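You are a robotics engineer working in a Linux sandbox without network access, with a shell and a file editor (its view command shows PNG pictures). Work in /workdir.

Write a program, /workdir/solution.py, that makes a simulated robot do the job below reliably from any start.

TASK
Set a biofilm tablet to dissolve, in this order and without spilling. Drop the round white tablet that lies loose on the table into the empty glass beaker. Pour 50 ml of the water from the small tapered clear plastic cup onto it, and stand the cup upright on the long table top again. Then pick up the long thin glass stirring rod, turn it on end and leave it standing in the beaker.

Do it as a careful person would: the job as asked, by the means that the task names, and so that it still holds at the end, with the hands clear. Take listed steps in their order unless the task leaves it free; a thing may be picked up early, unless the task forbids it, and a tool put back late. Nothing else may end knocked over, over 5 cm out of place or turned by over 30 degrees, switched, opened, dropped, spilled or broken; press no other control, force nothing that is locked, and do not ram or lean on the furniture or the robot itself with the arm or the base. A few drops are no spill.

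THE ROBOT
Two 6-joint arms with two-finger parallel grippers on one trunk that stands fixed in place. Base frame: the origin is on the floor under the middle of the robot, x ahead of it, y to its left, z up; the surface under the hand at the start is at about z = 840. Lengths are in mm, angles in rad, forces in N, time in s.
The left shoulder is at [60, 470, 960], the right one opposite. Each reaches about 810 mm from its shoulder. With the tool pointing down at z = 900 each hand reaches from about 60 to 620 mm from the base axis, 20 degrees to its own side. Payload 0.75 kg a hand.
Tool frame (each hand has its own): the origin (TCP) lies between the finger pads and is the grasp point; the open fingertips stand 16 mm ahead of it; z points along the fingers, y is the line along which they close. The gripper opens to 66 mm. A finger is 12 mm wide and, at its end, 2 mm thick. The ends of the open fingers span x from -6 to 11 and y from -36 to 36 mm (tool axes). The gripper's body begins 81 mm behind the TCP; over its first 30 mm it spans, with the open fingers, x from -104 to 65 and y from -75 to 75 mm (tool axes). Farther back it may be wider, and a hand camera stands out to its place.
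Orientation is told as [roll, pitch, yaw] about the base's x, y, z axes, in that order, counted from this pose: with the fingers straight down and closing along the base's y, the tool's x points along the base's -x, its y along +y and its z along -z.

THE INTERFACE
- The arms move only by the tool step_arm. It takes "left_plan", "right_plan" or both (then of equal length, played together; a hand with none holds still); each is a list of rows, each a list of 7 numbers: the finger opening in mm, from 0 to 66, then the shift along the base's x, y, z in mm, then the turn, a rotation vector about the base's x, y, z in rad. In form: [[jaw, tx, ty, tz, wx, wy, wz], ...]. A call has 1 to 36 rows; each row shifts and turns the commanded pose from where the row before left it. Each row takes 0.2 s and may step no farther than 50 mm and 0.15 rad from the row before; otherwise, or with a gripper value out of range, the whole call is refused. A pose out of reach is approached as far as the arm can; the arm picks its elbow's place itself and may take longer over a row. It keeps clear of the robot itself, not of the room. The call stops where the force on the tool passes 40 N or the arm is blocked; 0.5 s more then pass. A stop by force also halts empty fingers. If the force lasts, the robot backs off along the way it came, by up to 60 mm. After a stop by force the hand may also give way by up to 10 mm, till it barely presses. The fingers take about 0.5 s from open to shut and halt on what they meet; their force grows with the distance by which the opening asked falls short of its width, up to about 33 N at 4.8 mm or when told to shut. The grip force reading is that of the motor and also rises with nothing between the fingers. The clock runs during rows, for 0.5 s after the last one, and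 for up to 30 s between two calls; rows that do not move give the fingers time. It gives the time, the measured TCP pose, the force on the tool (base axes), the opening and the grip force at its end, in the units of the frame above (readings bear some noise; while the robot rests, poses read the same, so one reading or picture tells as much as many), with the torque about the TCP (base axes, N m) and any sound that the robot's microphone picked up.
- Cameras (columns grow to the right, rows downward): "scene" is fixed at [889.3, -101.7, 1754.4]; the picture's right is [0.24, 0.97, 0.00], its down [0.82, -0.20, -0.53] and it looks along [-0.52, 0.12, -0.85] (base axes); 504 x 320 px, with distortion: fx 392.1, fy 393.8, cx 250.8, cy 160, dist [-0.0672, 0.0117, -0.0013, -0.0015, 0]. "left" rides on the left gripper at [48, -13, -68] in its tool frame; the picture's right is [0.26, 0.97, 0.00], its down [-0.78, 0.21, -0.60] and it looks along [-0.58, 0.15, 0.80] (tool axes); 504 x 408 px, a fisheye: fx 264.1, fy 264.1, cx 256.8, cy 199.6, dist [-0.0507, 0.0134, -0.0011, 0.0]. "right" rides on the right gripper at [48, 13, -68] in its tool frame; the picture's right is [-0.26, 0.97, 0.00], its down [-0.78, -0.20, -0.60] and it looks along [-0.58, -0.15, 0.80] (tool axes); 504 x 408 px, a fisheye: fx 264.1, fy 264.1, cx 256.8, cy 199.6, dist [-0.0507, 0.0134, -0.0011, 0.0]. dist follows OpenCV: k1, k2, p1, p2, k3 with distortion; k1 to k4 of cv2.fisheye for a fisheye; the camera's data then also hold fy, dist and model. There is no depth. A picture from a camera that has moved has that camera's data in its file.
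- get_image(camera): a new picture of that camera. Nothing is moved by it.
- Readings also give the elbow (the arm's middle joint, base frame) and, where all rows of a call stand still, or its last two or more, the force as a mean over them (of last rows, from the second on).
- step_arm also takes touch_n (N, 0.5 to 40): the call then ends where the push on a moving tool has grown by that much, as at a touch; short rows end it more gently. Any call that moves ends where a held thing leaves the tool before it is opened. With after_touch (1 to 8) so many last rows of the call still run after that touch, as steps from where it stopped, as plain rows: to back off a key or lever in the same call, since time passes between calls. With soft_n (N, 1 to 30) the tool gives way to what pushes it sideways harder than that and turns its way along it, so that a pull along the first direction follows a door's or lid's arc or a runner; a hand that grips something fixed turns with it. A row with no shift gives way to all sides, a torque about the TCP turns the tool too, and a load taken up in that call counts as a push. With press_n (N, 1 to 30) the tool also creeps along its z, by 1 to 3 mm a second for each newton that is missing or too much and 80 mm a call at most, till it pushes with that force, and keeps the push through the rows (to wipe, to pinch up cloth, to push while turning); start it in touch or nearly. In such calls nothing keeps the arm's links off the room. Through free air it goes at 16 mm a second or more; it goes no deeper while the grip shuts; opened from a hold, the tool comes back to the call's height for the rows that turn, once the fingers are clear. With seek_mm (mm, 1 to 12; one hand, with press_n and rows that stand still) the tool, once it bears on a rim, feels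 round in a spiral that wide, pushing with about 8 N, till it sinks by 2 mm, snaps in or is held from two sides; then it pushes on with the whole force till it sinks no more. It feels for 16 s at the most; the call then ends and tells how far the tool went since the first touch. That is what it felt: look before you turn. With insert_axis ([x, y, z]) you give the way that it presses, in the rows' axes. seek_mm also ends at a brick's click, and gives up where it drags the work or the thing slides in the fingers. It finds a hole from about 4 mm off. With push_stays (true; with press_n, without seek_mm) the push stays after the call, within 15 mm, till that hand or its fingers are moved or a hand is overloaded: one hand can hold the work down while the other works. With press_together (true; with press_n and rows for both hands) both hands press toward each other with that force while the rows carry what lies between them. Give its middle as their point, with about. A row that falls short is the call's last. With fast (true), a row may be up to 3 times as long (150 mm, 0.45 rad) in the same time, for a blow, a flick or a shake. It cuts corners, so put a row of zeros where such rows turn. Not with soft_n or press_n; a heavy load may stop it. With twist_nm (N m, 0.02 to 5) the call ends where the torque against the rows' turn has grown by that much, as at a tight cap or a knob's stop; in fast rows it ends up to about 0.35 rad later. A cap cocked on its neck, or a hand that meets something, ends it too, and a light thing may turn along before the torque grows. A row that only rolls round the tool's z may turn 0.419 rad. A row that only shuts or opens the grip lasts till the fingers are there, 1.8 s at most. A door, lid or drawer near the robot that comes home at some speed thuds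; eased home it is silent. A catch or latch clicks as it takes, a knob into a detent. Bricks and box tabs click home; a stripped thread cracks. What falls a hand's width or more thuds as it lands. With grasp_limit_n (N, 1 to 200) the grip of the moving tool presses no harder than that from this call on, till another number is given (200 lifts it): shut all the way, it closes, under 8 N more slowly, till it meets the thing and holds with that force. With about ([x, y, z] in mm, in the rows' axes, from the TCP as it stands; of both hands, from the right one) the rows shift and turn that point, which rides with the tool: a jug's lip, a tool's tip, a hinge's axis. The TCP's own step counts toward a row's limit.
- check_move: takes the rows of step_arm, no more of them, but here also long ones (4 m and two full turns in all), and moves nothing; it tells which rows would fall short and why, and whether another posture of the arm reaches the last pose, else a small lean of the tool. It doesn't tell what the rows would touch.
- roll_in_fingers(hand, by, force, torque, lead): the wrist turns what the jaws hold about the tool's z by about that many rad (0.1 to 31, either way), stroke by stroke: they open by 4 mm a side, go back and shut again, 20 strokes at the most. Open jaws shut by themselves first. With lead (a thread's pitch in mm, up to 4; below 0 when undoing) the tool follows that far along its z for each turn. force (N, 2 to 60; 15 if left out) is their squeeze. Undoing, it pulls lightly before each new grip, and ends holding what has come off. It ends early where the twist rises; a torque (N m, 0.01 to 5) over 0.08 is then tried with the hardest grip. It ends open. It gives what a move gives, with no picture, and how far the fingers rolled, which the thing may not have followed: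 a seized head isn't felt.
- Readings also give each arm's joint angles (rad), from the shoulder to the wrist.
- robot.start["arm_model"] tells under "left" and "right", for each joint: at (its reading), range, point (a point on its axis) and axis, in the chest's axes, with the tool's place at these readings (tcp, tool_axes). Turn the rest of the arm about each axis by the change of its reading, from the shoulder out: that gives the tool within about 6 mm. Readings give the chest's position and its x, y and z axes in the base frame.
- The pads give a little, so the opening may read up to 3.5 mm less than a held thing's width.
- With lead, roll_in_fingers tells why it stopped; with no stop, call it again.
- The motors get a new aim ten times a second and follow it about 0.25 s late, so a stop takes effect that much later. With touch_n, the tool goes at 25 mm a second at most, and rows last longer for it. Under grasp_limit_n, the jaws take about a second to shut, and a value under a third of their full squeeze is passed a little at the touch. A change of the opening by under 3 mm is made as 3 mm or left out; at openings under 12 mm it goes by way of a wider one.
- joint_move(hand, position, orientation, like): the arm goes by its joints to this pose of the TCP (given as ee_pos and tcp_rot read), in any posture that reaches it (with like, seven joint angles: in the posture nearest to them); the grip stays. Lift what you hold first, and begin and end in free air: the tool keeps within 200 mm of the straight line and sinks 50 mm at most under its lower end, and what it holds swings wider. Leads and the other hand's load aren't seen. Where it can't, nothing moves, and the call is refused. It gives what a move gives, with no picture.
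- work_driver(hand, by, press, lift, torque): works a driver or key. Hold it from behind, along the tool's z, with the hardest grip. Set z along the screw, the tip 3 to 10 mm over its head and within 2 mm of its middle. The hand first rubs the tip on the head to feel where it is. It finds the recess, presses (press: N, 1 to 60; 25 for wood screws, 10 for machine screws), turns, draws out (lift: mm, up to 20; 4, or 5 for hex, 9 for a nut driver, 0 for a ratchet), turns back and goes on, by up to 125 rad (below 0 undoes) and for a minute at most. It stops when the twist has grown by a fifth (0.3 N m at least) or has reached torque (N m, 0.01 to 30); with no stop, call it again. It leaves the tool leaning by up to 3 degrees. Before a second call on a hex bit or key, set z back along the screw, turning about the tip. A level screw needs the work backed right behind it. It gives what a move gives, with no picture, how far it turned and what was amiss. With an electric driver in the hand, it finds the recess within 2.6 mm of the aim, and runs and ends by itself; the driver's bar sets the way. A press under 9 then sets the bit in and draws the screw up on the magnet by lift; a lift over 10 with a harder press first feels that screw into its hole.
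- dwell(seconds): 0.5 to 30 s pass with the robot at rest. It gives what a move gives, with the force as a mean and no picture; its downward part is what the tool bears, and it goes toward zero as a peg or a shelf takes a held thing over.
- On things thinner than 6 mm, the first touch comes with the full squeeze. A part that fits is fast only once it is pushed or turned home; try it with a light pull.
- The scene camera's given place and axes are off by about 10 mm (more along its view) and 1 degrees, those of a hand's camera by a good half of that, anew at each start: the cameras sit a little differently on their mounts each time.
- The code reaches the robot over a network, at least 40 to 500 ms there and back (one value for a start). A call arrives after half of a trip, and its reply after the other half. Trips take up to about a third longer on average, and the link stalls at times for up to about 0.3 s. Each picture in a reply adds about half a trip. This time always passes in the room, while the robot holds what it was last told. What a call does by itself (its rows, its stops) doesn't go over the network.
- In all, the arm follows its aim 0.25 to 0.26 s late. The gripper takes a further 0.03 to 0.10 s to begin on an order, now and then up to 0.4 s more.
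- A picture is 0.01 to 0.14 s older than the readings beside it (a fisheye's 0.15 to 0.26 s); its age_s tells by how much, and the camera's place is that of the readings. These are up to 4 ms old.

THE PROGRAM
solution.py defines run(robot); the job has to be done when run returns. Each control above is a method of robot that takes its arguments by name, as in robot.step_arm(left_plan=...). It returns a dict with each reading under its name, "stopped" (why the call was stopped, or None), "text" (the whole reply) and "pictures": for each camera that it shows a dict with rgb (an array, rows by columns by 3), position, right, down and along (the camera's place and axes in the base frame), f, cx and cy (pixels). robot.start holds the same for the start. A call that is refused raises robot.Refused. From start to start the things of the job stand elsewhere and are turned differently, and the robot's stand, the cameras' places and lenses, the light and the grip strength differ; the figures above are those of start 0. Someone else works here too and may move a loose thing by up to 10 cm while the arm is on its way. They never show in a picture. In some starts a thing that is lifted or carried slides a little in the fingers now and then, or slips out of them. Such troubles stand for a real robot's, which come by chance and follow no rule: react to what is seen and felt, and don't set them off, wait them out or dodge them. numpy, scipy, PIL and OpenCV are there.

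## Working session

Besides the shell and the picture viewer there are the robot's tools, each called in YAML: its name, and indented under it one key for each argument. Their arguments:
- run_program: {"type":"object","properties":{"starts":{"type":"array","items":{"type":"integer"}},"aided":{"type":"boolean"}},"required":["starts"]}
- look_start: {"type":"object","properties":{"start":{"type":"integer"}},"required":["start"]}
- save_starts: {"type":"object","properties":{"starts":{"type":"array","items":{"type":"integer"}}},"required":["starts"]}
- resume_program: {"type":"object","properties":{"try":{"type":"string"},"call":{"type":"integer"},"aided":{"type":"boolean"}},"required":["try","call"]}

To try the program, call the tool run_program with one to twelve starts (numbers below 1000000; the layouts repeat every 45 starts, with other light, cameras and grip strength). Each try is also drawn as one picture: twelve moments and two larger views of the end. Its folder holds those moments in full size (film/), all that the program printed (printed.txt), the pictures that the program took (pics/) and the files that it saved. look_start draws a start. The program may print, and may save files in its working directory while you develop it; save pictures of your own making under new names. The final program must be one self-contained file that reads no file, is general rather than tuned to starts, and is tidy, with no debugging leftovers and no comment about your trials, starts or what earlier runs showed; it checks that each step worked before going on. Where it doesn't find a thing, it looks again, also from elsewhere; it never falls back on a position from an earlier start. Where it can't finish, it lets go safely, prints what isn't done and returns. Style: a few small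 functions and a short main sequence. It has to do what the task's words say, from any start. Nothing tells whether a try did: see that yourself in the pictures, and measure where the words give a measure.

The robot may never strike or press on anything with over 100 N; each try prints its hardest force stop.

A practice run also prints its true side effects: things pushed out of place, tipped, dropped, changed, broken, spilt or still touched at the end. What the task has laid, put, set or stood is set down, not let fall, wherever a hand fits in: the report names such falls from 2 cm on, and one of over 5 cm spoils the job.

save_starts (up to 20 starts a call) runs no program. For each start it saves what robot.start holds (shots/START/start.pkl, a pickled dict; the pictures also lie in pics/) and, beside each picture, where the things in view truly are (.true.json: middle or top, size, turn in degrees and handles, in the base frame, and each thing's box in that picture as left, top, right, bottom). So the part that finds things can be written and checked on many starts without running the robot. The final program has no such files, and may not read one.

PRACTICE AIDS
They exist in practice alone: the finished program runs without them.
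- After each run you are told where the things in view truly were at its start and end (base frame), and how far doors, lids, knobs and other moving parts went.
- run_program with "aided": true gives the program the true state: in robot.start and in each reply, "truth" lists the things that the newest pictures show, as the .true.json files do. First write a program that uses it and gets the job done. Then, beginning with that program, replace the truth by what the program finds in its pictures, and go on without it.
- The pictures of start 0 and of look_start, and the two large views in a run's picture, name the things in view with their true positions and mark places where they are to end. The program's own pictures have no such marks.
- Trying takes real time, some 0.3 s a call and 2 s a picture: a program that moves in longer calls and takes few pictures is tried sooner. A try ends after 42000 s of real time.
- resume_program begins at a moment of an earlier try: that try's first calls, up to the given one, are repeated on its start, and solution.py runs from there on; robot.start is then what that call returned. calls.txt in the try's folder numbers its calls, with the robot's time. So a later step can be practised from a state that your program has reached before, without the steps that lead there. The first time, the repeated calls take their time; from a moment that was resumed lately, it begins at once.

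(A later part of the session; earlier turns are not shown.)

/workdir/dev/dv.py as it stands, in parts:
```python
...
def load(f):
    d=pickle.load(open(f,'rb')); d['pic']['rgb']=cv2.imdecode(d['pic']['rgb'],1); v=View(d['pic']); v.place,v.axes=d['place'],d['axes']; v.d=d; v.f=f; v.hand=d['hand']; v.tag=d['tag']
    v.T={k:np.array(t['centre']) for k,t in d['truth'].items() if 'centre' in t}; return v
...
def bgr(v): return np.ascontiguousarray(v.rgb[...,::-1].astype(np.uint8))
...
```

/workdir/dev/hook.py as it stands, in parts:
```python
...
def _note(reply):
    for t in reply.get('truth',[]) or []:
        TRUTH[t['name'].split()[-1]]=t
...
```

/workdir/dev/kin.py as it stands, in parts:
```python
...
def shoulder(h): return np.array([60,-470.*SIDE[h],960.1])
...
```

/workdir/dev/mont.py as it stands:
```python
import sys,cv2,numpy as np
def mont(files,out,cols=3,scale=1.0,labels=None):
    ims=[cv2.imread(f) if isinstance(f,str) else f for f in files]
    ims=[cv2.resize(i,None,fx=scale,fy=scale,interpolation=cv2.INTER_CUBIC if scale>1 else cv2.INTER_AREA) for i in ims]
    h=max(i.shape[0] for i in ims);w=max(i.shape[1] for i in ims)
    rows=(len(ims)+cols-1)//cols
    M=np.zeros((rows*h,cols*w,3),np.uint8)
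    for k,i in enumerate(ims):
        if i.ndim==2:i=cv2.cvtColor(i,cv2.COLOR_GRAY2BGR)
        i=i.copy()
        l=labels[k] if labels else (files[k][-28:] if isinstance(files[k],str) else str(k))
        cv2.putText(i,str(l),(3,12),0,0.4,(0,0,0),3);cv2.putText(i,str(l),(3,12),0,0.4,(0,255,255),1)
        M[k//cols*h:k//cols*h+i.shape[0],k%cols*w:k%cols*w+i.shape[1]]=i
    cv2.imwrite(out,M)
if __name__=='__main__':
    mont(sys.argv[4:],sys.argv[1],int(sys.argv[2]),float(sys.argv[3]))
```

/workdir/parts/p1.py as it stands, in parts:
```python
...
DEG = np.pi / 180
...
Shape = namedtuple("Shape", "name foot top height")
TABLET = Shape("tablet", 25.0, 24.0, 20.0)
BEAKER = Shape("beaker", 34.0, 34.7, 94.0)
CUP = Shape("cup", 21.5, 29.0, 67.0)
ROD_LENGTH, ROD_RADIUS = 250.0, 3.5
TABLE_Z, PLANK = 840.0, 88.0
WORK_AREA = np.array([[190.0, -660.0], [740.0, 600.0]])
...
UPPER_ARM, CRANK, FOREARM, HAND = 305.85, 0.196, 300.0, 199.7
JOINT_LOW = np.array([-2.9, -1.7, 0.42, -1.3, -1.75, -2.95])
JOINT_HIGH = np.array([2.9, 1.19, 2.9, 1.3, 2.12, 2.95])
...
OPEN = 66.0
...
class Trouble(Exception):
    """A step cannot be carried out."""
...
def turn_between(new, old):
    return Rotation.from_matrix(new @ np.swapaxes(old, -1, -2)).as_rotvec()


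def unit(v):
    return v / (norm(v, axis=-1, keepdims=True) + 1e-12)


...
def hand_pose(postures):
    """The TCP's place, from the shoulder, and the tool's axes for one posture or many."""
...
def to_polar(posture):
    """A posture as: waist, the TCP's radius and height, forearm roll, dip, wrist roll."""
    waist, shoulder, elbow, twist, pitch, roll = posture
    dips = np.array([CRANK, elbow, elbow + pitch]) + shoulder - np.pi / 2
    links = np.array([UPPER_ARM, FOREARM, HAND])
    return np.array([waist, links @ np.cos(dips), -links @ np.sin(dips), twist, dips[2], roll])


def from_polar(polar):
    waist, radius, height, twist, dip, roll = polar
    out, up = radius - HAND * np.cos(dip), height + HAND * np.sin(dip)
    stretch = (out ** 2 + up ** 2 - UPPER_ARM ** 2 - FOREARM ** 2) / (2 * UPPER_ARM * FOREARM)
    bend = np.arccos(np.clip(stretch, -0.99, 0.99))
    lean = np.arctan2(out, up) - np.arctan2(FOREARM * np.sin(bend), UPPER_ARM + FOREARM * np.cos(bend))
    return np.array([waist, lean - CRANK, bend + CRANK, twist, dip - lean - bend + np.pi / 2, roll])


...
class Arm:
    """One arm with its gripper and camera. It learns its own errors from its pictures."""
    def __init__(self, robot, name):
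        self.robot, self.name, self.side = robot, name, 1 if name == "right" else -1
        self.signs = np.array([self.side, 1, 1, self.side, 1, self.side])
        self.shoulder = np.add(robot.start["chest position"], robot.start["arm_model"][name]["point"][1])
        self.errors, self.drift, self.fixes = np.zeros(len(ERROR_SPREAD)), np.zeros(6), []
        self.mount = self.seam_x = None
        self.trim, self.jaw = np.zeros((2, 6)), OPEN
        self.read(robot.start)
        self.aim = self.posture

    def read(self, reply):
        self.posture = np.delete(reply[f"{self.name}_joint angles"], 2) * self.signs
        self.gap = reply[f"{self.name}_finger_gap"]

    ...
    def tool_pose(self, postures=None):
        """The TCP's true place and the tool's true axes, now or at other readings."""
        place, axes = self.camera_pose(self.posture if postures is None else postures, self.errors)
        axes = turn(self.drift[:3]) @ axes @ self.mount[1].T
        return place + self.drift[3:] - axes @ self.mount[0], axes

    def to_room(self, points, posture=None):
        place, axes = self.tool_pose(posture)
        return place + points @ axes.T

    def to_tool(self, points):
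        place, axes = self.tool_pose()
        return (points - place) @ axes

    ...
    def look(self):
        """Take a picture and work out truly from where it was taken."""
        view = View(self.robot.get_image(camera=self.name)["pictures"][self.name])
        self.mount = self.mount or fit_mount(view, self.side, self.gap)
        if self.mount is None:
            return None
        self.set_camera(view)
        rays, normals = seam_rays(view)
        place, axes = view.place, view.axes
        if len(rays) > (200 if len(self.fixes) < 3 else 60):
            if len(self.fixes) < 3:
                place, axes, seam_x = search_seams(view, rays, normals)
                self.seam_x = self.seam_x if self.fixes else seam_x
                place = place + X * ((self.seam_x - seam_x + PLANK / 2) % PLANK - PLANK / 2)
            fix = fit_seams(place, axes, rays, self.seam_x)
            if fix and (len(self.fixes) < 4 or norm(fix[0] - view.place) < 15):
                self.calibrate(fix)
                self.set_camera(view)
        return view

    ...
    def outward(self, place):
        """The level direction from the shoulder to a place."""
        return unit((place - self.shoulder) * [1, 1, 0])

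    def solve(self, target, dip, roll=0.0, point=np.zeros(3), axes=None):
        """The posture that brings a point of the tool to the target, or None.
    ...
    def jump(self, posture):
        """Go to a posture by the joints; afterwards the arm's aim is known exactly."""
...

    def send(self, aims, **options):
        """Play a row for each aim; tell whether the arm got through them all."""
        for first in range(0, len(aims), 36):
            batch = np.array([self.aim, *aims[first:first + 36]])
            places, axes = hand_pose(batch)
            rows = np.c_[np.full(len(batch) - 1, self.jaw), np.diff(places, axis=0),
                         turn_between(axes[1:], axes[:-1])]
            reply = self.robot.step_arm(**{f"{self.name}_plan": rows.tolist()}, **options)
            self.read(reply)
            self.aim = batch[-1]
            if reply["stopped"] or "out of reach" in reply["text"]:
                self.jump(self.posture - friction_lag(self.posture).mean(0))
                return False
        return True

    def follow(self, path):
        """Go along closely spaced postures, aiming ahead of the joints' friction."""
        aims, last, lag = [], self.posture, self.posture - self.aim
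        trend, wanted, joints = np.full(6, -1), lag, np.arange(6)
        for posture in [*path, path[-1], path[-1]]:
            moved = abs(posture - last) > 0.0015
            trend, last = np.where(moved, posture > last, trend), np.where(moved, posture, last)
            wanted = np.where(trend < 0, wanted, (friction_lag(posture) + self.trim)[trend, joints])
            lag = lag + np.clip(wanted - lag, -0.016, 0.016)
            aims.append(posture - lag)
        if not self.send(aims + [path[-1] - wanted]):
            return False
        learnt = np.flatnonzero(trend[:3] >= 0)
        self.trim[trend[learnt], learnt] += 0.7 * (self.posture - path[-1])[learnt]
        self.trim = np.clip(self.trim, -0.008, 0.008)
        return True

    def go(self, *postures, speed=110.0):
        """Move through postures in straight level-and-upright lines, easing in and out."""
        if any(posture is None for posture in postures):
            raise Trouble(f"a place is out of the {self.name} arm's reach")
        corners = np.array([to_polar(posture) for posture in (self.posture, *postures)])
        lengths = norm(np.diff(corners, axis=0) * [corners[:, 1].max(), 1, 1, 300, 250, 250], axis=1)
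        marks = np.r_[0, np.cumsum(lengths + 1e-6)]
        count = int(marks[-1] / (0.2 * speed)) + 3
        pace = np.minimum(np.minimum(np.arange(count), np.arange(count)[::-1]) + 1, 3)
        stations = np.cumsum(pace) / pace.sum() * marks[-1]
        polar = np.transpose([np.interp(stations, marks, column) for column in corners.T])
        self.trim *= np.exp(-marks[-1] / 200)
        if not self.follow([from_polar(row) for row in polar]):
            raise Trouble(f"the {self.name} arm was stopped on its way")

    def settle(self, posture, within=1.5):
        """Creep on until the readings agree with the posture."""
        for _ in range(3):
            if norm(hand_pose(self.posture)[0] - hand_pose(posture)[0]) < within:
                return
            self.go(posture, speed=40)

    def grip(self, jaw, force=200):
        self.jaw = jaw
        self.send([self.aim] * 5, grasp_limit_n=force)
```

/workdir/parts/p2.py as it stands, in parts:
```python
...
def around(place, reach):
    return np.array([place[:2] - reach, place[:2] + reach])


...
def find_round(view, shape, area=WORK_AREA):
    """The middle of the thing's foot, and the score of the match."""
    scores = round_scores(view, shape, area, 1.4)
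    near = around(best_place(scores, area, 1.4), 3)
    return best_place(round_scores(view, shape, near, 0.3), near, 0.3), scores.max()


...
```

```bash
cd /workdir; cat > /tmp/t.py <<'E'
import json,glob,numpy as np
np.set_printoptions(suppress=True,precision=0,linewidth=200)
L=np.array([60,470]);R=np.array([60,-470])
out={}
for s in range(45):
    T={}
    for f in glob.glob(f'shots/{s}/pics/*.true.json'):
        for t in json.load(open(f))['things']: T[t['name'].split()[-1]]=t
    out[s]=T
    g=lambda n:np.array(T[n]['centre'][:2]) if n in T else np.array([np.nan]*2)
    d=lambda n:'%4.0f/%4.0f'%(np.linalg.norm(g(n)-L),np.linalg.norm(g(n)-R))
    a=np.radians(T['rod']['yaw']);u=np.array([np.cos(a),np.sin(a)])
    def dr(p):
        w=p-g('rod');t=np.clip(w@u,-125,125);return np.linalg.norm(w-t*u)
    print('%2d'%s,'B',g('beaker'),d('beaker'),'C',d('cup'),'T',d('tablet'),'R',d('rod'),'yaw%4.0f'%(T['rod']['yaw']%180),'| BC%4.0f BT%4.0f CT%4.0f RB%4.0f Rcell%4.0f'%(np.linalg.norm(g('beaker')-g('cup')),np.linalg.norm(g('beaker')-g('tablet')),np.linalg.norm(g('cup')-g('tablet')),dr(g('beaker')),dr(g('cell'))))
import pickle;pickle.dump(out,open('dev/layouts.pkl','wb'))
E
python3 /tmp/t.py
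```

```text
 0 B [568. 139.]  606/ 793 C  454/ 882 T  546/ 623 R  791/ 380 yaw 114 | BC 186 BT 185 CT 267 RB 373 Rcell 133
 1 B [508.  11.]  641/ 657 C  479/ 913 T  282/ 773 R  771/ 565 yaw 165 | BC 310 BT 360 CT 255 RB 148 Rcell 133
 2 B [554. -50.]  717/ 648 C  433/ 829 T  426/ 622 R  683/ 439 yaw 114 | BC 335 BT 311 CT 221 RB 220 Rcell nan
 3 B [514.  68.]  606/ 704 C  512/ 826 T  493/ 540 R  765/ 335 yaw  50 | BC 155 BT 244 CT 307 RB 254 Rcell 213
 4 B [582.  25.]  686/ 719 C  380/ 918 T  406/ 712 R  592/ 535 yaw  53 | BC 379 BT 283 CT 206 RB 143 Rcell 301
 5 B [483. 162.]  523/ 760 C  506/ 924 T  448/ 656 R  665/ 479 yaw  55 | BC 167 BT 147 CT 281 RB 175 Rcell 234
 6 B [604. -68.]  765/ 676 C  625/ 798 T  550/ 612 R  949/ 407 yaw 161 | BC 200 BT 229 CT 206 RB 353 Rcell nan
 7 B [562. -23.]  704/ 672 C  460/ 773 T  502/ 590 R  806/ 453 yaw 144 | BC 260 BT 238 CT 184 RB 240 Rcell 106
 8 B [ 559. -109.]  764/ 616 C  571/ 668 T  652/ 610 R  753/ 375 yaw 133 | BC 199 BT 112 CT  94 RB 237 Rcell 162
 9 B [527.  40.]  635/ 692 C  445/ 872 T  528/ 772 R  741/ 469 yaw  32 | BC 265 BT 133 CT 132 RB 149 Rcell nan
10 B [ 619. -251.]  912/ 600 C  549/ 667 T  709/ 392 R  886/ 415 yaw  42 | BC 371 BT 296 CT 285 RB  78 Rcell 257
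11 B [587. -56.]  745/ 670 C  630/ 821 T  489/ 544 R  760/ 375 yaw  78 | BC 204 BT 325 CT 348 RB 218 Rcell nan
12 B [542. -81.]  732/ 619 C  598/ 582 T  580/ 479 R  916/ 516 yaw  68 | BC 145 BT 240 CT 122 RB 120 Rcell nan
13 B [606.  14.]  711/ 730 C  459/ 859 T  563/ 617 R  675/ 439 yaw  63 | BC 295 BT 191 CT 254 RB 204 Rcell 266
14 B [442. 100.]  532/ 686 C  386/ 824 T  284/ 975 R  614/ 530 yaw  53 | BC 187 BT 376 CT 189 RB  54 Rcell nan
15 B [498. -88.]  709/ 581 C  639/ 649 T  424/ 613 R  957/ 369 yaw 122 | BC  95 BT 294 CT 245 RB 261 Rcell  80
16 B [488.  62.]  591/ 683 C  487/ 871 T  434/ 732 R  593/ 556 yaw  92 | BC 216 BT 159 CT 151 RB 101 Rcell 198
17 B [589.  37.]  684/ 733 C  541/ 819 T  466/ 608 R  766/ 497 yaw 107 | BC 175 BT 277 CT 244 RB 189 Rcell nan
18 B [ 455. -112.]  703/ 533 C  557/ 583 T  435/ 625 R  908/ 485 yaw   3 | BC 147 BT 269 CT 123 RB 205 Rcell nan
19 B [ 497. -121.]  735/ 559 C  547/ 900 T  407/ 639 R  905/ 405 yaw  75 | BC 399 BT 329 CT 320 RB 109 Rcell 129
20 B [367. -52.]  606/ 519 C  521/ 757 T  497/ 582 R  835/ 352 yaw  28 | BC 241 BT 110 CT 191 RB 225 Rcell 173
21 B [513.   7.]  648/ 658 C  654/ 799 T  486/ 601 R  698/ 446 yaw  13 | BC 141 BT 191 CT 280 RB 133 Rcell 253
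22 B [600. -56.]  754/ 680 C  635/ 831 T  508/ 675 R  798/ 550 yaw 167 | BC 209 BT 246 CT 202 RB 136 Rcell nan
23 B [528.  36.]  638/ 689 C  560/ 869 T  496/ 767 R  649/ 459 yaw  51 | BC 203 BT 159 CT 117 RB 114 Rcell 287
24 B [506.  79.]  593/ 707 C  529/ 811 T  513/ 631 R  717/ 513 yaw  24 | BC 122 BT 122 CT 185 RB 171 Rcell nan
25 B [537. 191.]  553/ 815 C  370/ 908 T  449/ 752 R  682/ 656 yaw 140 | BC 213 BT 123 CT 173 RB 162 Rcell 170
26 B [453. -89.]  683/ 547 C  659/ 748 T  667/ 438 R  926/ 474 yaw  37 | BC 202 BT 120 CT 313 RB 235 Rcell 166
27 B [540. -75.]  726/ 622 C  612/ 846 T  505/ 761 R  834/ 404 yaw   4 | BC 263 BT 257 CT 132 RB 199 Rcell 102
28 B [508.  62.]  606/ 696 C  459/ 821 T  487/ 683 R  667/ 480 yaw 154 | BC 190 BT 124 CT 138 RB 213 Rcell 238
29 B [ 492. -231.]  823/ 494 C  550/ 658 T  692/ 494 R 1025/ 431 yaw 173 | BC 305 BT 132 CT 195 RB 227 Rcell nan
30 B [615.  10.]  721/ 734 C  555/ 997 T  396/ 831 R  545/ 615 yaw  80 | BC 355 BT 342 CT 211 RB 218 Rcell 277
31 B [588. -34.]  730/ 685 C  524/ 834 T  375/ 688 R  805/ 426 yaw  65 | BC 266 BT 362 CT 234 RB 151 Rcell nan
32 B [559. 197.]  569/ 833 C  434/ 976 T  286/ 944 R  558/ 675 yaw 163 | BC 221 BT 318 CT 148 RB 145 Rcell nan
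33 B [546.  26.]  658/ 694 C  509/ 799 T  568/ 636 R  808/ 409 yaw   9 | BC 184 BT 112 CT 168 RB 265 Rcell nan
34 B [562. -23.]  704/ 672 C  531/ 687 T  571/ 536 R  901/ 333 yaw  99 | BC 173 BT 210 CT 152 RB 304 Rcell  92
35 B [602. -39.]  744/ 692 C  468/ 712 T  565/ 631 R  751/ 535 yaw  10 | BC 276 BT 191 CT 114 RB  88 Rcell 281
36 B [ 459. -160.]  746/ 505 C  555/ 665 T  706/ 441 R  903/ 422 yaw  78 | BC 231 BT  84 CT 244 RB  63 Rcell 193
37 B [525. 132.]  575/ 761 C  463/ 834 T  280/ 798 R  642/ 445 yaw  36 | BC 135 BT 295 CT 195 RB 198 Rcell 259
38 B [ 503. -167.]  776/ 537 C  635/ 721 T  565/ 482 R  930/ 490 yaw 145 | BC 233 BT 246 CT 280 RB 120 Rcell 111
39 B [417.  15.]  578/ 602 C  661/ 802 T  401/ 855 R  827/ 568 yaw  46 | BC 219 BT 288 CT 270 RB 243 Rcell  83
40 B [ 566. -120.]  777/ 615 C  637/ 597 T  450/ 629 R  877/ 515 yaw  30 | BC 142 BT 332 CT 190 RB 112 Rcell nan
41 B [481. 111.]  553/ 717 C  490/1033 T  237/ 935 R  650/ 589 yaw  39 | BC 336 BT 374 CT 255 RB 106 Rcell nan
42 B [468. 118.]  539/ 716 C  565/ 892 T  340/ 839 R  605/ 680 yaw 179 | BC 177 BT 222 CT 228 RB  66 Rcell 304
43 B [460.  15.]  606/ 629 C  601/ 771 T  492/ 554 R  729/ 586 yaw 157 | BC 142 BT 172 CT 277 RB  85 Rcell nan
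44 B [ 593. -138.]  809/ 628 C  590/ 872 T  463/ 636 R  811/ 400 yaw  60 | BC 357 BT 348 CT 280 RB 129 Rcell 232
```

```bash
cd /workdir; python3 - <<'E'
s=open('parts/p1.py').read()
s=s.replace('BEAKER = Shape("beaker", 34.0, 34.7, 94.0)','BEAKER = Shape("beaker", 34.0, 34.4, 92.5)')
s=s.replace('CUP = Shape("cup", 21.5, 29.0, 67.0)','CUP = Shape("cup", 22.0, 28.8, 67.0)')
s=s.replace('[-2.9, -1.7, 0.42, -1.3','[-2.9, -1.7, 0.62, -1.3')
s=s.replace('np.clip(stretch, -0.99, 0.99)','np.clip(stretch, -0.99, 0.92)')
s=s.replace('''        self.trim, self.jaw = np.zeros((2, 6)), OPEN
''','''        self.trim, self.jaw = np.zeros((2, 6)), OPEN
        self.places, self.way_back = {}, None
''')
a=s.index('    def send(self'); b=s.index('    def follow(self')
s=s[:a]+'''    def send(self, aims, **options):
        """Play a row for each aim."""
        for first in range(0, len(aims), 36):
            batch = np.array([self.aim, *aims[first:first + 36]])
            places, axes = hand_pose(batch)
            rows = np.c_[np.full(len(batch) - 1, self.jaw), np.diff(places, axis=0),
                         turn_between(axes[1:], axes[:-1])]
            reply = self.robot.step_arm(**{f"{self.name}_plan": rows.tolist()}, **options)
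            self.read(reply)
            self.aim = batch[-1]
            if reply["stopped"] or "out of reach" in reply["text"]:
                self.aim = self.posture
                raise Trouble(f"the {self.name} arm stopped: {reply['stopped'] or 'out of reach'}")

'''+s[b:]
s=s.replace('''        if not self.send(aims + [path[-1] - wanted]):
            return False
''','''        self.send(aims + [path[-1] - wanted])
''').replace('''        self.trim = np.clip(self.trim, -0.008, 0.008)
        return True
''','''        self.trim = np.clip(self.trim, -0.008, 0.008)
''').replace('''        if not self.follow([from_polar(row) for row in polar]):
            raise Trouble(f"the {self.name} arm was stopped on its way")
''','''        self.follow([from_polar(row) for row in polar])
''').replace("[corners[:, 1].max(), 1, 1, 300, 250, 250]","[max(*corners[:, 1], 400), 1, 1, 350, 350, 350]").replace("speed=110.0","speed=140.0")
open('parts/p1.py','w').write(s)
E
cat > parts/p3.py <<'E'


# ---------------------------------------------------------------- looking about

# Waist (inward), radius, height, dip and roll: at rest, and for the looks over half the table.
HOME = (5, 270, 1120, 90, 0)
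SURVEY = [(10, 270, 1110, 90, 10), (55, 440, 1090, 90, 55), (45, 560, 1060, 70, 20),
          (20, 450, 1100, 85, -40), (38, 420, 1030, 55, -55), (30, 380, 1020, 50, 60)]
# Distance short of a thing, height and dip from which the hand looks at it.
LOOKOUTS = [(20, 170, 75), (40, 170, 62), (60, 165, 52), (100, 165, 45), (150, 165, 40), (220, 165, 40)]
MATCH = 0.48


def stance(arm, waist, radius, height, dip, roll):
    return from_polar([arm.side * waist * DEG, radius, height - arm.shoulder[2], 0, dip * DEG,
                       arm.side * roll * DEG])


def raised(posture, height):
    """The posture with the TCP at least that high over the table."""
    polar = to_polar(posture)
    polar[2] = max(polar[2], height + TABLE_Z - SHOULDER_Z)
    return from_polar(polar)


def go_home(arm):
    arm.go(raised(arm.posture, 170), stance(arm, *HOME))
    arm.jump(stance(arm, *HOME))


def note(arm, thing, place):
    """Remember a place; the other arm keeps its own reckoning of it while that agrees."""
    arm.places[thing] = place
    if norm(arm.other.places.get(thing, np.zeros(3)) - place) > 30:
        arm.other.places[thing] = place


def survey(arm):
    """Look over the arm's half of the table and note what is there."""
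    views = []
    for look in SURVEY:
        arm.go(stance(arm, *look))
        views.append(arm.look())
    go_home(arm)
    return [view for view in views if view]


def note_round(arm, views, shape):
    place, score = max((find_round(view, shape) for view in views), key=lambda match: match[1])
    print(arm.name, shape.name, place, round(score, 2))
    if score > MATCH:
        note(arm, shape, place)


def spot(arm, shape, reach=125):
    """Look for a thing near its last place, from where the hand is; tell how far it is off."""
    view, last = arm.look(), arm.places[shape]
    place, score = find_round(view, shape, around(last, reach))
    print('  spot', view.n, arm.name, shape.name, place, round(score, 2), place - last)
    if score < MATCH:
        return np.inf
    note(arm, shape, place)
    return norm(place - last)


def lookout(arm, place, aside=0.0):
    out = arm.outward(place)
    postures = (arm.solve(place - back * out + aside * np.cross(Z, out) + height * Z, dip * DEG)
                for back, height, dip in LOOKOUTS)
    return next((posture for posture in postures if posture is not None), None)


def locate(arm, shape):
    """Go and see exactly where a thing is."""
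    for aside in (0, 0, 90, -90):
        arm.go(lookout(arm, arm.places[shape], aside))
        if spot(arm, shape) < 30:
            return arm.places[shape]
    raise Trouble(f"the {shape.name} was not found")


# ---------------------------------------------------------------- keeping clear

def gripper_balls(arm, gap):
    """Balls that cover the gripper: x, y, z in the tool frame, and radius."""
    finger = np.array([[2, 2, 8, 6], [3, 5, -8, 9], [5, 8, -26, 14], [8, 9, -50, 20]]) + [0, gap / 2, 0, 0]
    rail = [[0, y, -97, 24] for y in (-55, -28, 0, 28, 55)]
    body = [[*arm.mount[0] - 5 * Z, 20], [42, 0, -98, 26], [-75, 0, -135, 38], [-30, 0, -140, 42], [0, 0, -200, 42]]
    return np.r_[finger, finger * [1, -1, 1, 1], rail, body]


def clearance(arm, posture, balls, things):
    """The least room that the balls leave to the table and to the standing things."""
    if posture is None:
        return -np.inf
    centres = arm.to_room(balls[:, :3], posture)
    room = [np.where(balls[:, 2] < -40, centres[:, 2] - TABLE_Z, np.inf)]
    for shape in things:
        if shape in arm.places:
            way = centres - arm.places[shape]
            beyond = np.c_[norm(way[:, :2], axis=1) - shape.top - 2, way[:, 2] - shape.height - 2]
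            room.append(norm(np.maximum(beyond, 0), axis=1))
    return (np.array(room) - balls[:, 3]).min()


# ---------------------------------------------------------------- the tablet

TIPS = np.array([1.5, 0, 8.0])
TABLET_GRIP = 14.0


def plan_tablet(arms):
    """The arm, dip and roll that take the tablet and reach the beaker with most room."""
    options = []
    for arm, (dip, roll) in product(arms, [(90, roll) for roll in range(-90, 91, 30)] + [(dip, 0) for dip in range(80, 35, -5)]):
        take = arm.solve(arm.places[TABLET] + TABLET_GRIP * Z, dip * DEG, roll * DEG, TIPS)
        over = arm.solve(arm.places[BEAKER] + 150 * Z, dip * DEG, 0, TIPS)
        balls = gripper_balls(arm, OPEN)
        room = min(clearance(arm, take, balls, (BEAKER, CUP)), clearance(arm, over, balls, ()))
        options.append((min(room, 20) + dip / 20 - abs(roll) / 100, arm, dip * DEG, roll * DEG))
    worth, *plan = max(options, key=lambda option: option[0])
    print('tablet plan', worth, plan[0].name, plan[1] / DEG, plan[2] / DEG)
    if worth < 5:
        raise Trouble("no arm can bring the tablet to the beaker")
    return plan


def close_in(arm, shape, stations, aim):
    """Approach a thing by stations, aiming anew from a picture at each."""
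    for station in stations:
        arm.go(aim(arm.places[shape], station), speed=80)
        if spot(arm, shape) > 12:
            raise Trouble(f"the {shape.name} is no longer in its place")


def drop_tablet(arms):
    arm, dip, roll = plan_tablet(arms)
    locate(arm, BEAKER)
    locate(arm, TABLET)

    def over(place, height, roll=0.0):
        return arm.solve(place + height * Z - max(0, height - 45) * np.cos(dip) * arm.outward(place), dip, roll, TIPS)

    close_in(arm, TABLET, (130, 80, 45, TABLET_GRIP), lambda place, height: over(place, height, roll))
    arm.settle(over(arm.places[TABLET], TABLET_GRIP, roll))
    arm.grip(0, 20)
    print('gap', arm.gap, arm.to_tool(arm.places[TABLET]))
    arm.look()
    arm.go(raised(arm.posture, 170), speed=80)
    locate(arm, BEAKER)
    close_in(arm, BEAKER, (150, 125), lambda place, height: arm.solve(place + height * Z, dip, 0, TIPS))
    down = arm.solve(arm.places[BEAKER] + 103 * Z, dip, 0, TIPS)
    arm.go(down, speed=40)
    arm.settle(down)
    arm.look()
    arm.grip(58)
    arm.look()
    arm.go(raised(arm.posture, 170), speed=80)
    arm.grip(OPEN)
    arm.look()
    locate(arm, BEAKER)
    go_home(arm)
E
sed -i 's/^TABLE_Z, PLANK = 840.0, 88.0/TABLE_Z, SHOULDER_Z, PLANK = 840.0, 960.0, 88.0/' parts/p1.py
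cat > dev/run1.py <<'E'

def run(robot):
    _note(robot.start)
    arms=[Arm(robot,n) for n in('left','right')]
    arms[0].other,arms[1].other=arms[1],arms[0]
    for a in arms: a.jump(stance(a,*HOME))
    for a in arms:
        V=survey(a)
        for s in (TABLET,BEAKER,CUP): note_round(a,V,s)
    for k in range(2):
        try:
            drop_tablet(arms); break
        except Trouble as t:
            print('TROUBLE',t)
            for a in arms: go_home(a)
    print('time',_T[0])
E
cat parts/p1.py parts/p2.py parts/p3.py dev/hook.py dev/run1.py > solution.py; python3 -c "import solution"
```

```text
(no output)
```

run_program:
  starts: [0,30]
  aided: true

```text
start 0: the program ran to its end; ended at 173 s after 78 calls; force stops 0; side effects: tablet is still touched; picture: runs/012_start0/film.png
truly, at the start (base frame, mm): pool tablet middle [407.0, 48.0, 850.0], turned -115.0 degrees; lab beaker middle [568.0, 139.0, 887.0], turned 52.0 degrees; dosing cup middle [483.0, 304.0, 874.0], turned -11.0 degrees; patio table top [590.0, -350.0, 840.0], turned -90.0 degrees; stirring rod middle [374.0, -256.0, 843.0], turned 114.0 degrees; sample cell middle [550.0, -324.0, 872.0], turned -90.0 degrees
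truly, at the end (base frame, mm): pool tablet middle [323.0, 446.0, 1105.0], turned -72.0 degrees; lab beaker middle [568.0, 139.0, 887.0], turned 52.0 degrees; dosing cup middle [483.0, 304.0, 874.0], turned -11.0 degrees; patio table top [590.0, -350.0, 840.0], turned -90.0 degrees; stirring rod middle [374.0, -256.0, 843.0], turned 114.0 degrees; sample cell middle [562.0, -362.0, 872.0], turned -90.0 degrees; sample cell middle [574.0, -400.0, 872.0], turned -90.0 degrees; sample cell middle [550.0, -324.0, 872.0], turned -90.0 degrees; grout brush middle [314.0, -759.0, 848.0], turned -90.0 degrees
left tablet [403.3  47.6 840. ] 0.77
left beaker [562.1 139.4 840. ] 0.69
left cup [476.7 300.4 840. ] 1.01
right tablet [402.2  44.2 840. ] 0.77
right beaker [561.  136.1 840. ] 0.48
right cup [476.4 295.1 840. ] 0.31
tablet plan 23.5 left 70.0 0.0
  spot 12 left beaker [561.4 135.1 840. ] 0.83 [-0.7 -4.3  0. ]
  spot 13 left tablet [403.5  44.7 840. ] 0.79 [ 0.2 -2.9  0. ]
  spot 14 left tablet [402.8  44.6 840. ] 0.79 [-0.7 -0.1  0. ]
  spot 15 left tablet [402.1  43.9 840. ] 0.79 [-0.7 -0.7  0. ]
  spot 16 left tablet [402.5  44.9 840. ] 0.77 [0.4 1.  0. ]
  spot 17 left tablet [403.2  43.9 840. ] 0.77 [ 0.7 -1.   0. ]
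gap 48.9 [ 7.4  0.7 22.7]
  spot 19 left beaker [561.8 135.2 840. ] 0.3 [0.4 0.1 0. ]
  spot 20 left beaker [562.7 136.1 840. ] 0.37 [1.3 1.  0. ]
  spot 21 left beaker [561.8 136.4 840. ] 0.79 [0.4 1.3 0. ]
  spot 22 left beaker [561.4 135.7 840. ] 0.35 [-0.4 -0.7  0. ]
TROUBLE the beaker is no longer in its place
tablet plan 23.5 left 70.0 0.0
  spot 23 left beaker [562.  135.1 840. ] 0.36 [ 0.2 -1.3  0. ]
  spot 24 left beaker [561.7 136.3 840. ] 0.39 [-0.1 -0.1  0. ]
  spot 25 left beaker [561.7 136.5 840. ] 0.75 [-0.1  0.1  0. ]
  spot 26 left tablet [431.9  16.9 840. ] 0.18 [ 28.7 -27.    0. ]
  spot 27 left tablet [424.9  20.  840. ] 0.16 [ 21.7 -23.9   0. ]
  spot 28 left tablet [507.5  88.3 840. ] 0.18 [104.3  44.4   0. ]
  spot 29 left tablet [351.2 -48.  840. ] 0.12 [-52.  -91.9   0. ]
TROUBLE the tablet was not found
time 172.5

start 30: the program ran to its end; ended at 146 s after 62 calls; force stops 0; side effects: none; picture: runs/012_start30/film.png
truly, at the start (base frame, mm): pool tablet middle [410.0, 284.0, 850.0], turned -138.0 degrees; lab beaker middle [615.0, 10.0, 887.0], turned 91.0 degrees; dosing cup middle [605.0, 365.0, 874.0], turned -28.0 degrees; patio table top [590.0, -250.0, 840.0], turned -90.0 degrees; stirring rod middle [399.0, 43.0, 843.0], turned 80.0 degrees; sample cell middle [550.0, -248.0, 872.0], turned -90.0 degrees; sample cell middle [562.0, -286.0, 872.0], turned -90.0 degrees
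truly, at the end (base frame, mm): pool tablet middle [410.0, 284.0, 850.0], turned -138.0 degrees; lab beaker middle [634.0, 81.0, 887.0], turned 92.0 degrees; dosing cup middle [605.0, 365.0, 874.0], turned -28.0 degrees; patio table top [590.0, -250.0, 840.0], turned -90.0 degrees; stirring rod middle [399.0, 43.0, 843.0], turned 80.0 degrees; grout brush middle [314.0, -659.0, 848.0], turned -90.0 degrees; sample cell middle [574.0, -324.0, 872.0], turned -90.0 degrees; sample cell middle [562.0, -286.0, 872.0], turned -90.0 degrees; sample cell middle [550.0, -248.0, 872.0], turned -90.0 degrees; biofilm spray trigger middle [560.0, -823.0, 1065.0], turned to -0.0 degrees (shut 0.0, open 20.0)
truly, parts that move: biofilm spray trigger turns from 0 (shut) to 20 (open) degrees: -0 at the start, -0 to -0 on the way, -0 at the end; power key slides from 0 (shut) to 2 (open) mm: -0 at the start, -0 to -0 on the way, -0 at the end; zero key slides from 0 (shut) to 2 (open) mm: -0 at the start, -0 to -0 on the way, -0 at the end; read key slides from 0 (shut) to 2 (open) mm: -0 at the start, -0 to -0 on the way, -0 at the end
left tablet [405.6 283.1 840. ] 0.79
left beaker [607.2  11.2 840. ] 0.59
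left cup [596.  361.4 840. ] 1.0
right tablet [405.6 278.8 840. ] 0.65
right beaker [606.6  11.7 840. ] 0.61
right cup [ 697.7 -298.8  840. ] 0.29
tablet plan 12.342347997792785 left 40.0 0.0
  spot 12 left beaker [607.4   9.4 840. ] 0.61 [ 0.2 -1.8  0. ]
  spot 13 left tablet [405.5 280.7 840. ] 0.79 [-0.1 -2.4  0. ]
  spot 14 left tablet [406.8 282.  840. ] 0.75 [1.3 1.3 0. ]
  spot 15 left tablet [405.8 280.8 840. ] 0.78 [-1.  -1.2  0. ]
  spot 16 left tablet [402.  282.1 840. ] 0.72 [-3.8  1.3  0. ]
  spot 17 left tablet [400.7 275.7 840. ] 0.28 [-1.3 -6.4  0. ]
TROUBLE the tablet is no longer in its place
tablet plan 12.342526502392957 left 40.0 0.0
  spot 18 left beaker [607.3   6.2 840. ] 0.57 [-0.1 -3.2  0. ]
  spot 19 left tablet [405.8 280.6 840. ] 0.79 [ 3.8 -1.5  0. ]
  spot 20 left tablet [404.9 281.3 840. ] 0.73 [-0.9  0.7  0. ]
  spot 21 left tablet [405.6 280.6 840. ] 0.79 [ 0.7 -0.7  0. ]
  spot 22 left tablet [403.1 281.  840. ] 0.72 [-2.5  0.4  0. ]
  spot 23 left tablet [404.4 274.5 840. ] 0.19 [ 1.3 -6.5  0. ]
TROUBLE the tablet is no longer in its place
time 146.2
```

```bash
cd /workdir; rm -f v/*.png; cat > /tmp/t.py <<'E'
exec(open('/workdir/dev/dv.py').read())
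A=views('012_start0');B=views('012_start30')
S=[A[i] for i in (15,16,17,18,19,20,21,22)]+[B[i] for i in (12,15,16,17)]
mont([bgr(v)[::-1,::-1].copy() for v in S],'v/a.png',4,0.8,[v.f[-22:] for v in S])
for v in A[12:23]+B[12:]: print(v.f[-22:],v.d['t'],v.d['fixed'],v.d['tool'][0],v.d['drift'][3:],v.d['drift'][:3]/DEG,v.T.get('beaker'))
E
python3 /tmp/t.py
```

```text
2_start0/views/012.pkl 88.3 True [ 543.3  150.5 1008.6] [-2.2  0.   0.5] [ 0.1  0.  -0. ] [568. 139. 887.]
2_start0/views/013.pkl 92.0 True [ 393.8   62.2 1007. ] [ 0.7 -0.   0.3] [-0.  -0.1  0. ] [568. 139. 887.]
2_start0/views/014.pkl 94.8 True [385.2  68.5 978.3] [0.1 0.  0.8] [-0.1 -0.1 -0. ] [568. 139. 887.]
2_start0/views/015.pkl 97.8 True [395.8  54.4 929.3] [-0.1 -0.   1.8] [-0.  -0.1 -0. ] [568. 139. 887.]
2_start0/views/016.pkl 100.6 True [401.8  42.8 894.5] [ 0.3 -0.   1.8] [-0.1 -0.   0. ] [568. 139. 887.]
2_start0/views/017.pkl 103.5 True [401.4  47.7 863.6] [-0.2 -0.   3. ] [-0.1  0.1 -0.1] [568. 139. 887.]
2_start0/views/018.pkl 112.3 True [402.5  44.6 863.1] [ 0.2 -0.   1.9] [-0.   0.1 -0. ] [568. 139. 887.]
2_start0/views/019.pkl 119.4 True [ 542.2  147.8 1004.3] [-2.8  0.  -1.3] [0.1 0.1 0. ] [568. 139. 887.]
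2_start0/views/020.pkl 121.9 True [ 543.8  147.  1008.6] [-1.9  0.  -0.9] [0.1 0.1 0. ] [568. 139. 887.]
2_start0/views/021.pkl 124.8 True [ 592.9  220.8 1008. ] [-2.9 -0.   0. ] [ 0.2  0.1 -0. ] [568. 139. 887.]
2_start0/views/022.pkl 128.5 True [561.5 136.2 992.7] [-2.4  0.  -0.9] [ 0.1  0.1 -0.1] [568. 139. 887.]
_start30/views/012.pkl 85.3 True [ 557.5   47.5 1004.2] [-1.7  0.   0.3] [ 0.1 -0.1 -0.1] [615.  10. 887.]
_start30/views/013.pkl 89.8 True [ 389.2  292.5 1010.9] [-0.4 -0.   1. ] [-0.  -0.1  0. ] [615.  10. 887.]
_start30/views/014.pkl 94.7 True [343.2 313.5 979.5] [0.7 0.  0.5] [-0.  -0.1  0. ] [615.  10. 887.]
_start30/views/015.pkl 97.6 True [378.2 295.2 931.6] [0.3 0.  1.2] [ 0.1 -0.1  0.1] [615.  10. 887.]
_start30/views/016.pkl 100.4 False [401.2 284.3 893.4] [0.3 0.  1.2] [ 0.1 -0.1  0.1] [615.  10. 887.]
_start30/views/017.pkl 102.9 True [378.5 286.1 869.5] [-9.7 -0.   8.3] [-0.5  0.1 -0.7] [615.  10. 887.]
_start30/views/018.pkl 119.0 True [570.1  48.7 994.3] [-2.   0.   0.6] [ 0.1 -0.1 -0. ] [615.  10. 887.]
_start30/views/019.pkl 123.5 True [ 386.2  291.3 1009. ] [0.3 0.  0.6] [-0.1 -0.   0.1] [634.  81. 887.]
_start30/views/020.pkl 128.2 True [348.1 315.9 976.4] [ 2.3  0.  -0.3] [ 0.1 -0.   0.1] [634.  81. 887.]
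_start30/views/021.pkl 131.2 True [376.4 294.7 931.4] [2.3 0.  1.4] [ 0.1 -0.1  0.1] [634.  81. 887.]
_start30/views/022.pkl 133.9 False [402.3 283.1 891.5] [2.3 0.  1.4] [ 0.1 -0.1  0.1] [634.  81. 887.]
_start30/views/023.pkl 136.2 True [379.4 283.7 868.5] [-11.2  -0.    8.4] [-0.6  0.1 -0.8] [634.  81. 887.]
```

View /workdir/v/a.png

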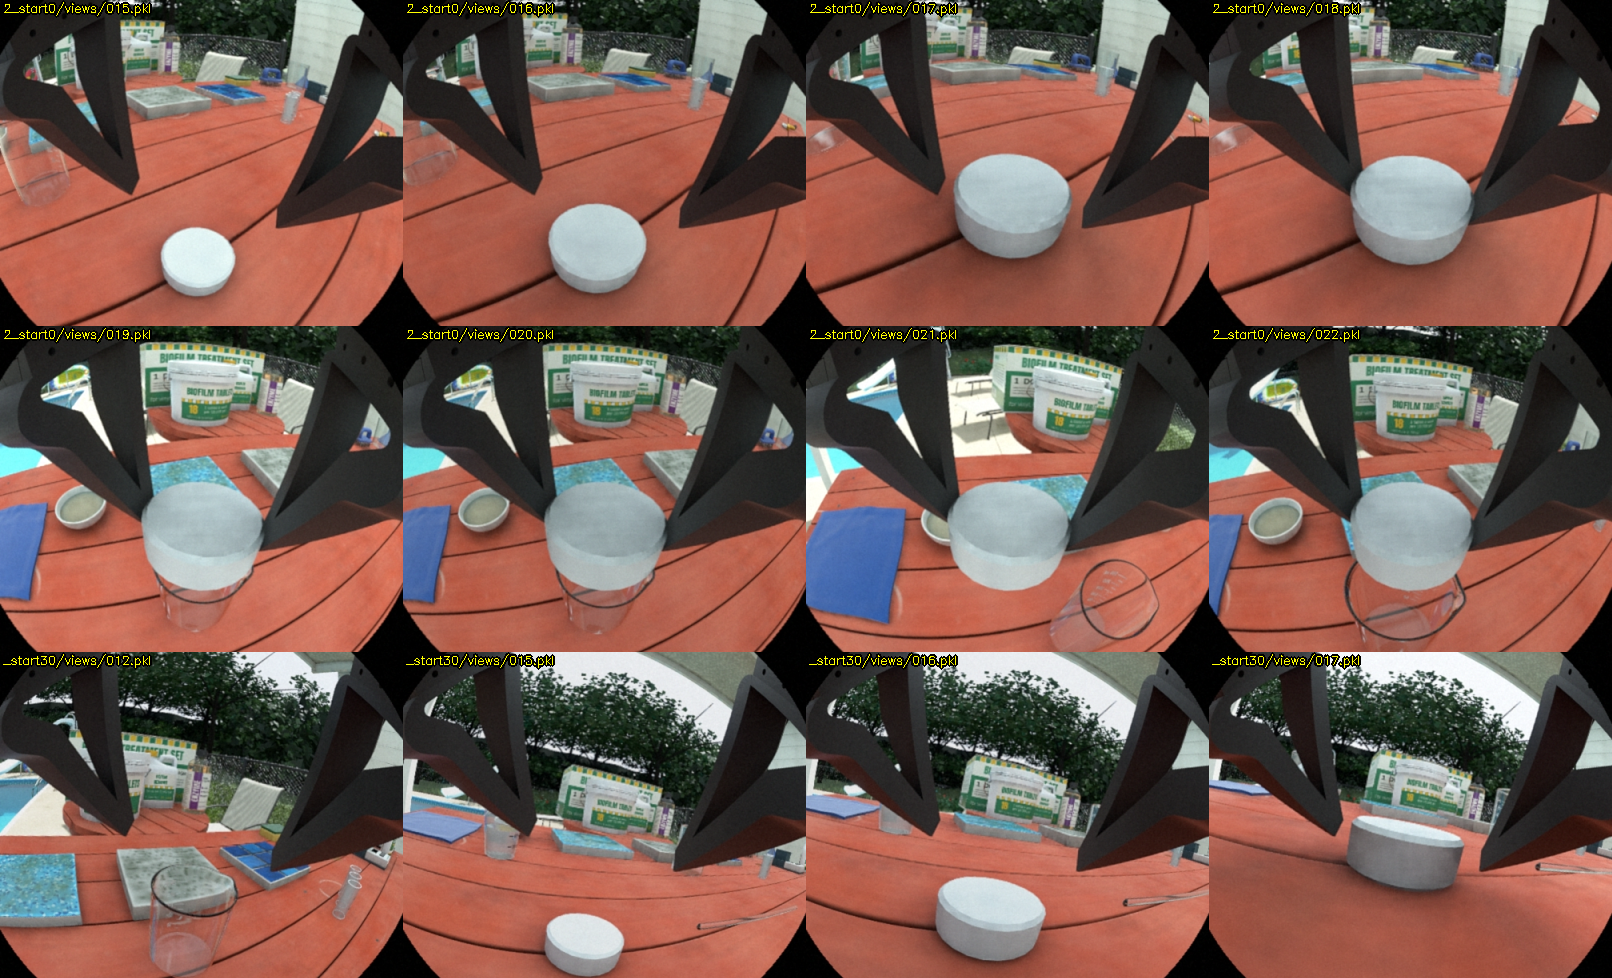

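```bash
cd /workdir; python3 - <<'E'
s=open('parts/p1.py').read()
s=s.replace("        if len(rays) > (200 if len(self.fixes) < 3 else 60):","        if place[2] > TABLE_Z + 75 and len(rays) > (200 if len(self.fixes) < 3 else 60):")
open('parts/p1.py','w').write(s)
s=open('parts/p3.py').read()
a=s.index('def close_in(')
s=s[:a]+'''def close_in(arm, shape, stations, aim):
    """Approach a thing by stations, aiming anew from a picture at each."""
    for station in stations:
        arm.go(aim(arm.places[shape], station), speed=80)
        off = spot(arm, shape)
        if 12 < off < np.inf:
            raise Trouble(f"the {shape.name} is no longer in its place")


def drop_tablet(arms):
    arm, dip, roll = plan_tablet(arms)
    locate(arm, BEAKER)
    locate(arm, TABLET)

    def over(place, height, roll=0.0):
        return arm.solve(place + height * Z - max(0, height - 45) * np.cos(dip) * arm.outward(place), dip, roll, TIPS)

    close_in(arm, TABLET, (130, 80, 45), lambda place, height: over(place, height, roll))
    arm.go(over(arm.places[TABLET], TABLET_GRIP, roll), speed=50)
    arm.settle(over(arm.places[TABLET], TABLET_GRIP, roll))
    arm.grip(0, 20)
    print('gap', arm.gap, arm.to_tool(arm.places[TABLET]))
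    arm.look()
    arm.go(raised(arm.posture, 170), speed=80)
    arm.go(lookout(arm, arm.places[BEAKER], -arm.side * 70))
    spot(arm, BEAKER)
    close_in(arm, BEAKER, (150, 125), lambda place, height: arm.solve(place + height * Z, dip, 0, TIPS))
    down = arm.solve(arm.places[BEAKER] + 103 * Z, dip, 0, TIPS)
    arm.go(down, speed=40)
    arm.settle(down)
    arm.look()
    arm.grip(58)
    arm.look()
    arm.go(raised(arm.posture, 170), speed=80)
    arm.grip(OPEN)
    locate(arm, BEAKER)
    go_home(arm)


# ---------------------------------------------------------------- the water

CUP_GRIP, CUP_FLOOR, CUP_LIP = 44.0, 1.5, 68.0
PADS = np.array([1.5, 0, 3.0])


def cup_bore(height):
    return 22.0 + 0.107 * height


def ml_below(level, tilt=0.0):
    """What the cup holds under a surface that meets its lower side at this level."""
    heights = np.arange(CUP_FLOOR + 0.05, CUP_LIP, 0.1)
    radius = cup_bore(heights)
    edge = np.clip((cup_bore(level) - (level - heights) / np.tan(max(tilt, 1e-3))) / radius, -1, 1)
    return (radius ** 2 * (np.arccos(edge) - edge * np.sqrt(1 - edge ** 2))).sum() * 0.1 / 1000


def tilt_keeping(ml):
    return brentq(lambda tilt: ml_below(CUP_LIP, tilt) - ml, 0, 90 * DEG)


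def up_in_tool(dip, roll=0.0):
    return np.array([-np.cos(dip) * np.cos(roll), np.cos(dip) * np.sin(roll), -np.sin(dip)])


def pour_posture(arm, foot, grip_dip, end_dip, side, tilt):
    """The lowest posture that tips the held cup so far, its lip just short of the beaker's middle."""
    dip = grip_dip + (end_dip - grip_dip) * min(1, tilt / (50 * DEG))
    roll = side * np.arccos((np.cos(tilt) - np.sin(dip) * np.sin(grip_dip)) / (np.cos(dip) * np.cos(grip_dip)))
    axis, up = up_in_tool(grip_dip), up_in_tool(dip, roll)
    downhill = unit(axis * (up @ axis) - up)
    lip = foot + CUP_LIP * axis + cup_bore(CUP_LIP) * downhill
    wall = [[*foot + height * axis + cup_bore(height) * downhill, 2] for height in np.linspace(0, CUP_LIP, 12)]
    balls = np.r_[gripper_balls(arm, 2 * cup_bore(CUP_GRIP)), wall]
    place, posture = arm.places[BEAKER], None
    for height in range(110, 190, 3):
        flow = Z * 0 if posture is None else unit(arm.tool_pose(posture)[1] @ axis * [1, 1, 0])
        last, posture = posture, arm.solve(place - 10 * flow + height * Z, dip, roll, lip)
        if last is not None and clearance(arm, posture, balls, [BEAKER]) > 8:
            return posture
    return None


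def beside_cup(arm, place, dip, back=0.0, lift=0.0):
    return arm.solve(place - back * arm.outward(place) + (CUP_GRIP + lift) * Z, dip, 0, PADS)


def plan_pour(arms):
    options = []
    for arm, grip_dip, ease in product(arms, np.array([50, 45, 40, 35]) * DEG, np.array([0, 10, 20, 30]) * DEG):
        balls, foot = gripper_balls(arm, OPEN), PADS - CUP_GRIP * up_in_tool(grip_dip)
        room = min(clearance(arm, beside_cup(arm, arm.places[CUP], grip_dip, back, back / 2), balls, [BEAKER]) for back in (0, 50))
        side = -arm.side
        if room > 5 and all(pour_posture(arm, foot, grip_dip, grip_dip - ease, side, tilt * DEG) is not None for tilt in (10, 40, 75)):
            options.append((min(room, 20) - abs(grip_dip / DEG - 40) / 5 - ease / DEG / 3, arm, grip_dip, grip_dip - ease, side))
    if not options:
        raise Trouble("no arm can bring the cup to the beaker")
    worth, *plan = max(options, key=lambda option: option[0])
    print('pour plan', worth, plan[0].name, plan[1] / DEG, plan[2] / DEG)
    return plan


def watch(arm, place):
    posture = arm.solve(place - 190 * arm.outward(place) + 150 * Z, 50 * DEG)
    if posture is not None:
        arm.go(posture)
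        arm.look()


def pour_water(arms, tilts):
    arm, dip, end_dip, side = plan_pour(arms)
    locate(arm, CUP)
    close_in(arm, CUP, [(70, 70), (50, 30)], lambda place, station: beside_cup(arm, place, dip, *station))
    arm.go(beside_cup(arm, arm.places[CUP], dip), speed=50)
    arm.settle(beside_cup(arm, arm.places[CUP], dip))
    spot(arm, CUP)
    arm.grip(0, 10)
    foot, down = arm.to_tool(arm.places[CUP]), arm.posture
    print('gap', arm.gap, foot, PADS - CUP_GRIP * up_in_tool(dip), arm.tool_pose()[1][2] * 100, up_in_tool(dip) * 100)
    foot[1] = 0
    arm.look()
    watch(arm.other, arm.other.places[BEAKER])
    for tilt in tilts:
        arm.go(raised(arm.posture, 170), speed=60)
        arm.look()
        arm.go(lookout(arm, arm.places[BEAKER], -arm.side * 70) if 0 else arm.solve(arm.places[BEAKER] - 100 * arm.outward(arm.places[BEAKER]) - arm.side * 70 * np.cross(Z, arm.outward(arm.places[BEAKER])) + 170 * Z, dip), speed=80)
        spot(arm, BEAKER)
        path = [pour_posture(arm, foot, dip, end_dip, side, angle) for angle in np.linspace(10 * DEG, tilt * DEG, 12)]
        arm.go(path[0], speed=60)
        spot(arm, BEAKER)
        arm.go(*path[:4], speed=50)
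        spot(arm, BEAKER)
        arm.other.look()
        arm.go(*path[4:9], speed=35)
        arm.other.look()
        arm.go(*path[9:], speed=35)
        arm.other.look()
        arm.robot.dwell(seconds=2)
        arm.other.look()
        arm.look()
        print('tilt', tilt, np.degrees(np.arccos(arm.tool_pose()[1][2] @ up_in_tool(dip))), 'keeps', ml_below(CUP_LIP, tilt * DEG))
        arm.go(*path[::-1], speed=80)
        arm.go(raised(down, 170), speed=80)
        arm.look()
        arm.go(raised(down, CUP_GRIP + 8), speed=60)
        arm.look()
    arm.go(down, speed=30)
    arm.settle(down)
    arm.look()
    arm.grip(OPEN)
    arm.look()
    close_in(arm, CUP, [(50, 30), (70, 70)], lambda place, station: beside_cup(arm, place, dip, *station))
    go_home(arm.other)
    go_home(arm)
'''
open('parts/p3.py','w').write(s)
s=open('dev/run1.py').read()
s=s.replace("    print('time',_T[0])","    pour_water(arms,[50,65])\n    print('time',_T[0])")
open('dev/run1.py','w').write(s)
E
cat > dev/build.sh <<'E'
cd /workdir; cat parts/p1.py parts/p2.py parts/p3.py dev/hook.py $1 > solution.py; python3 -c "import solution"
E
sh dev/build.sh dev/run1.py; python3 -c "
from solution import *
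print([round(ml_below(h),1) for h in (19.3,34.5,48,60.2,68)]);print([(t,round(ml_below(68,t*DEG),1)) for t in range(20,90,5)])"
```

```text
[np.float64(29.9), np.float64(59.5), np.float64(89.0), np.float64(118.6), np.float64(139.0)]
[(20, np.float64(112.0)), (25, np.float64(104.9)), (30, np.float64(97.5)), (35, np.float64(89.5)), (40, np.float64(80.9)), (45, np.float64(71.4)), (50, np.float64(60.7)), (55, np.float64(48.4)), (60, np.float64(36.3)), (65, np.float64(25.5)), (70, np.float64(16.0)), (75, np.float64(8.2)), (80, np.float64(2.4)), (85, np.float64(0.0))]
```

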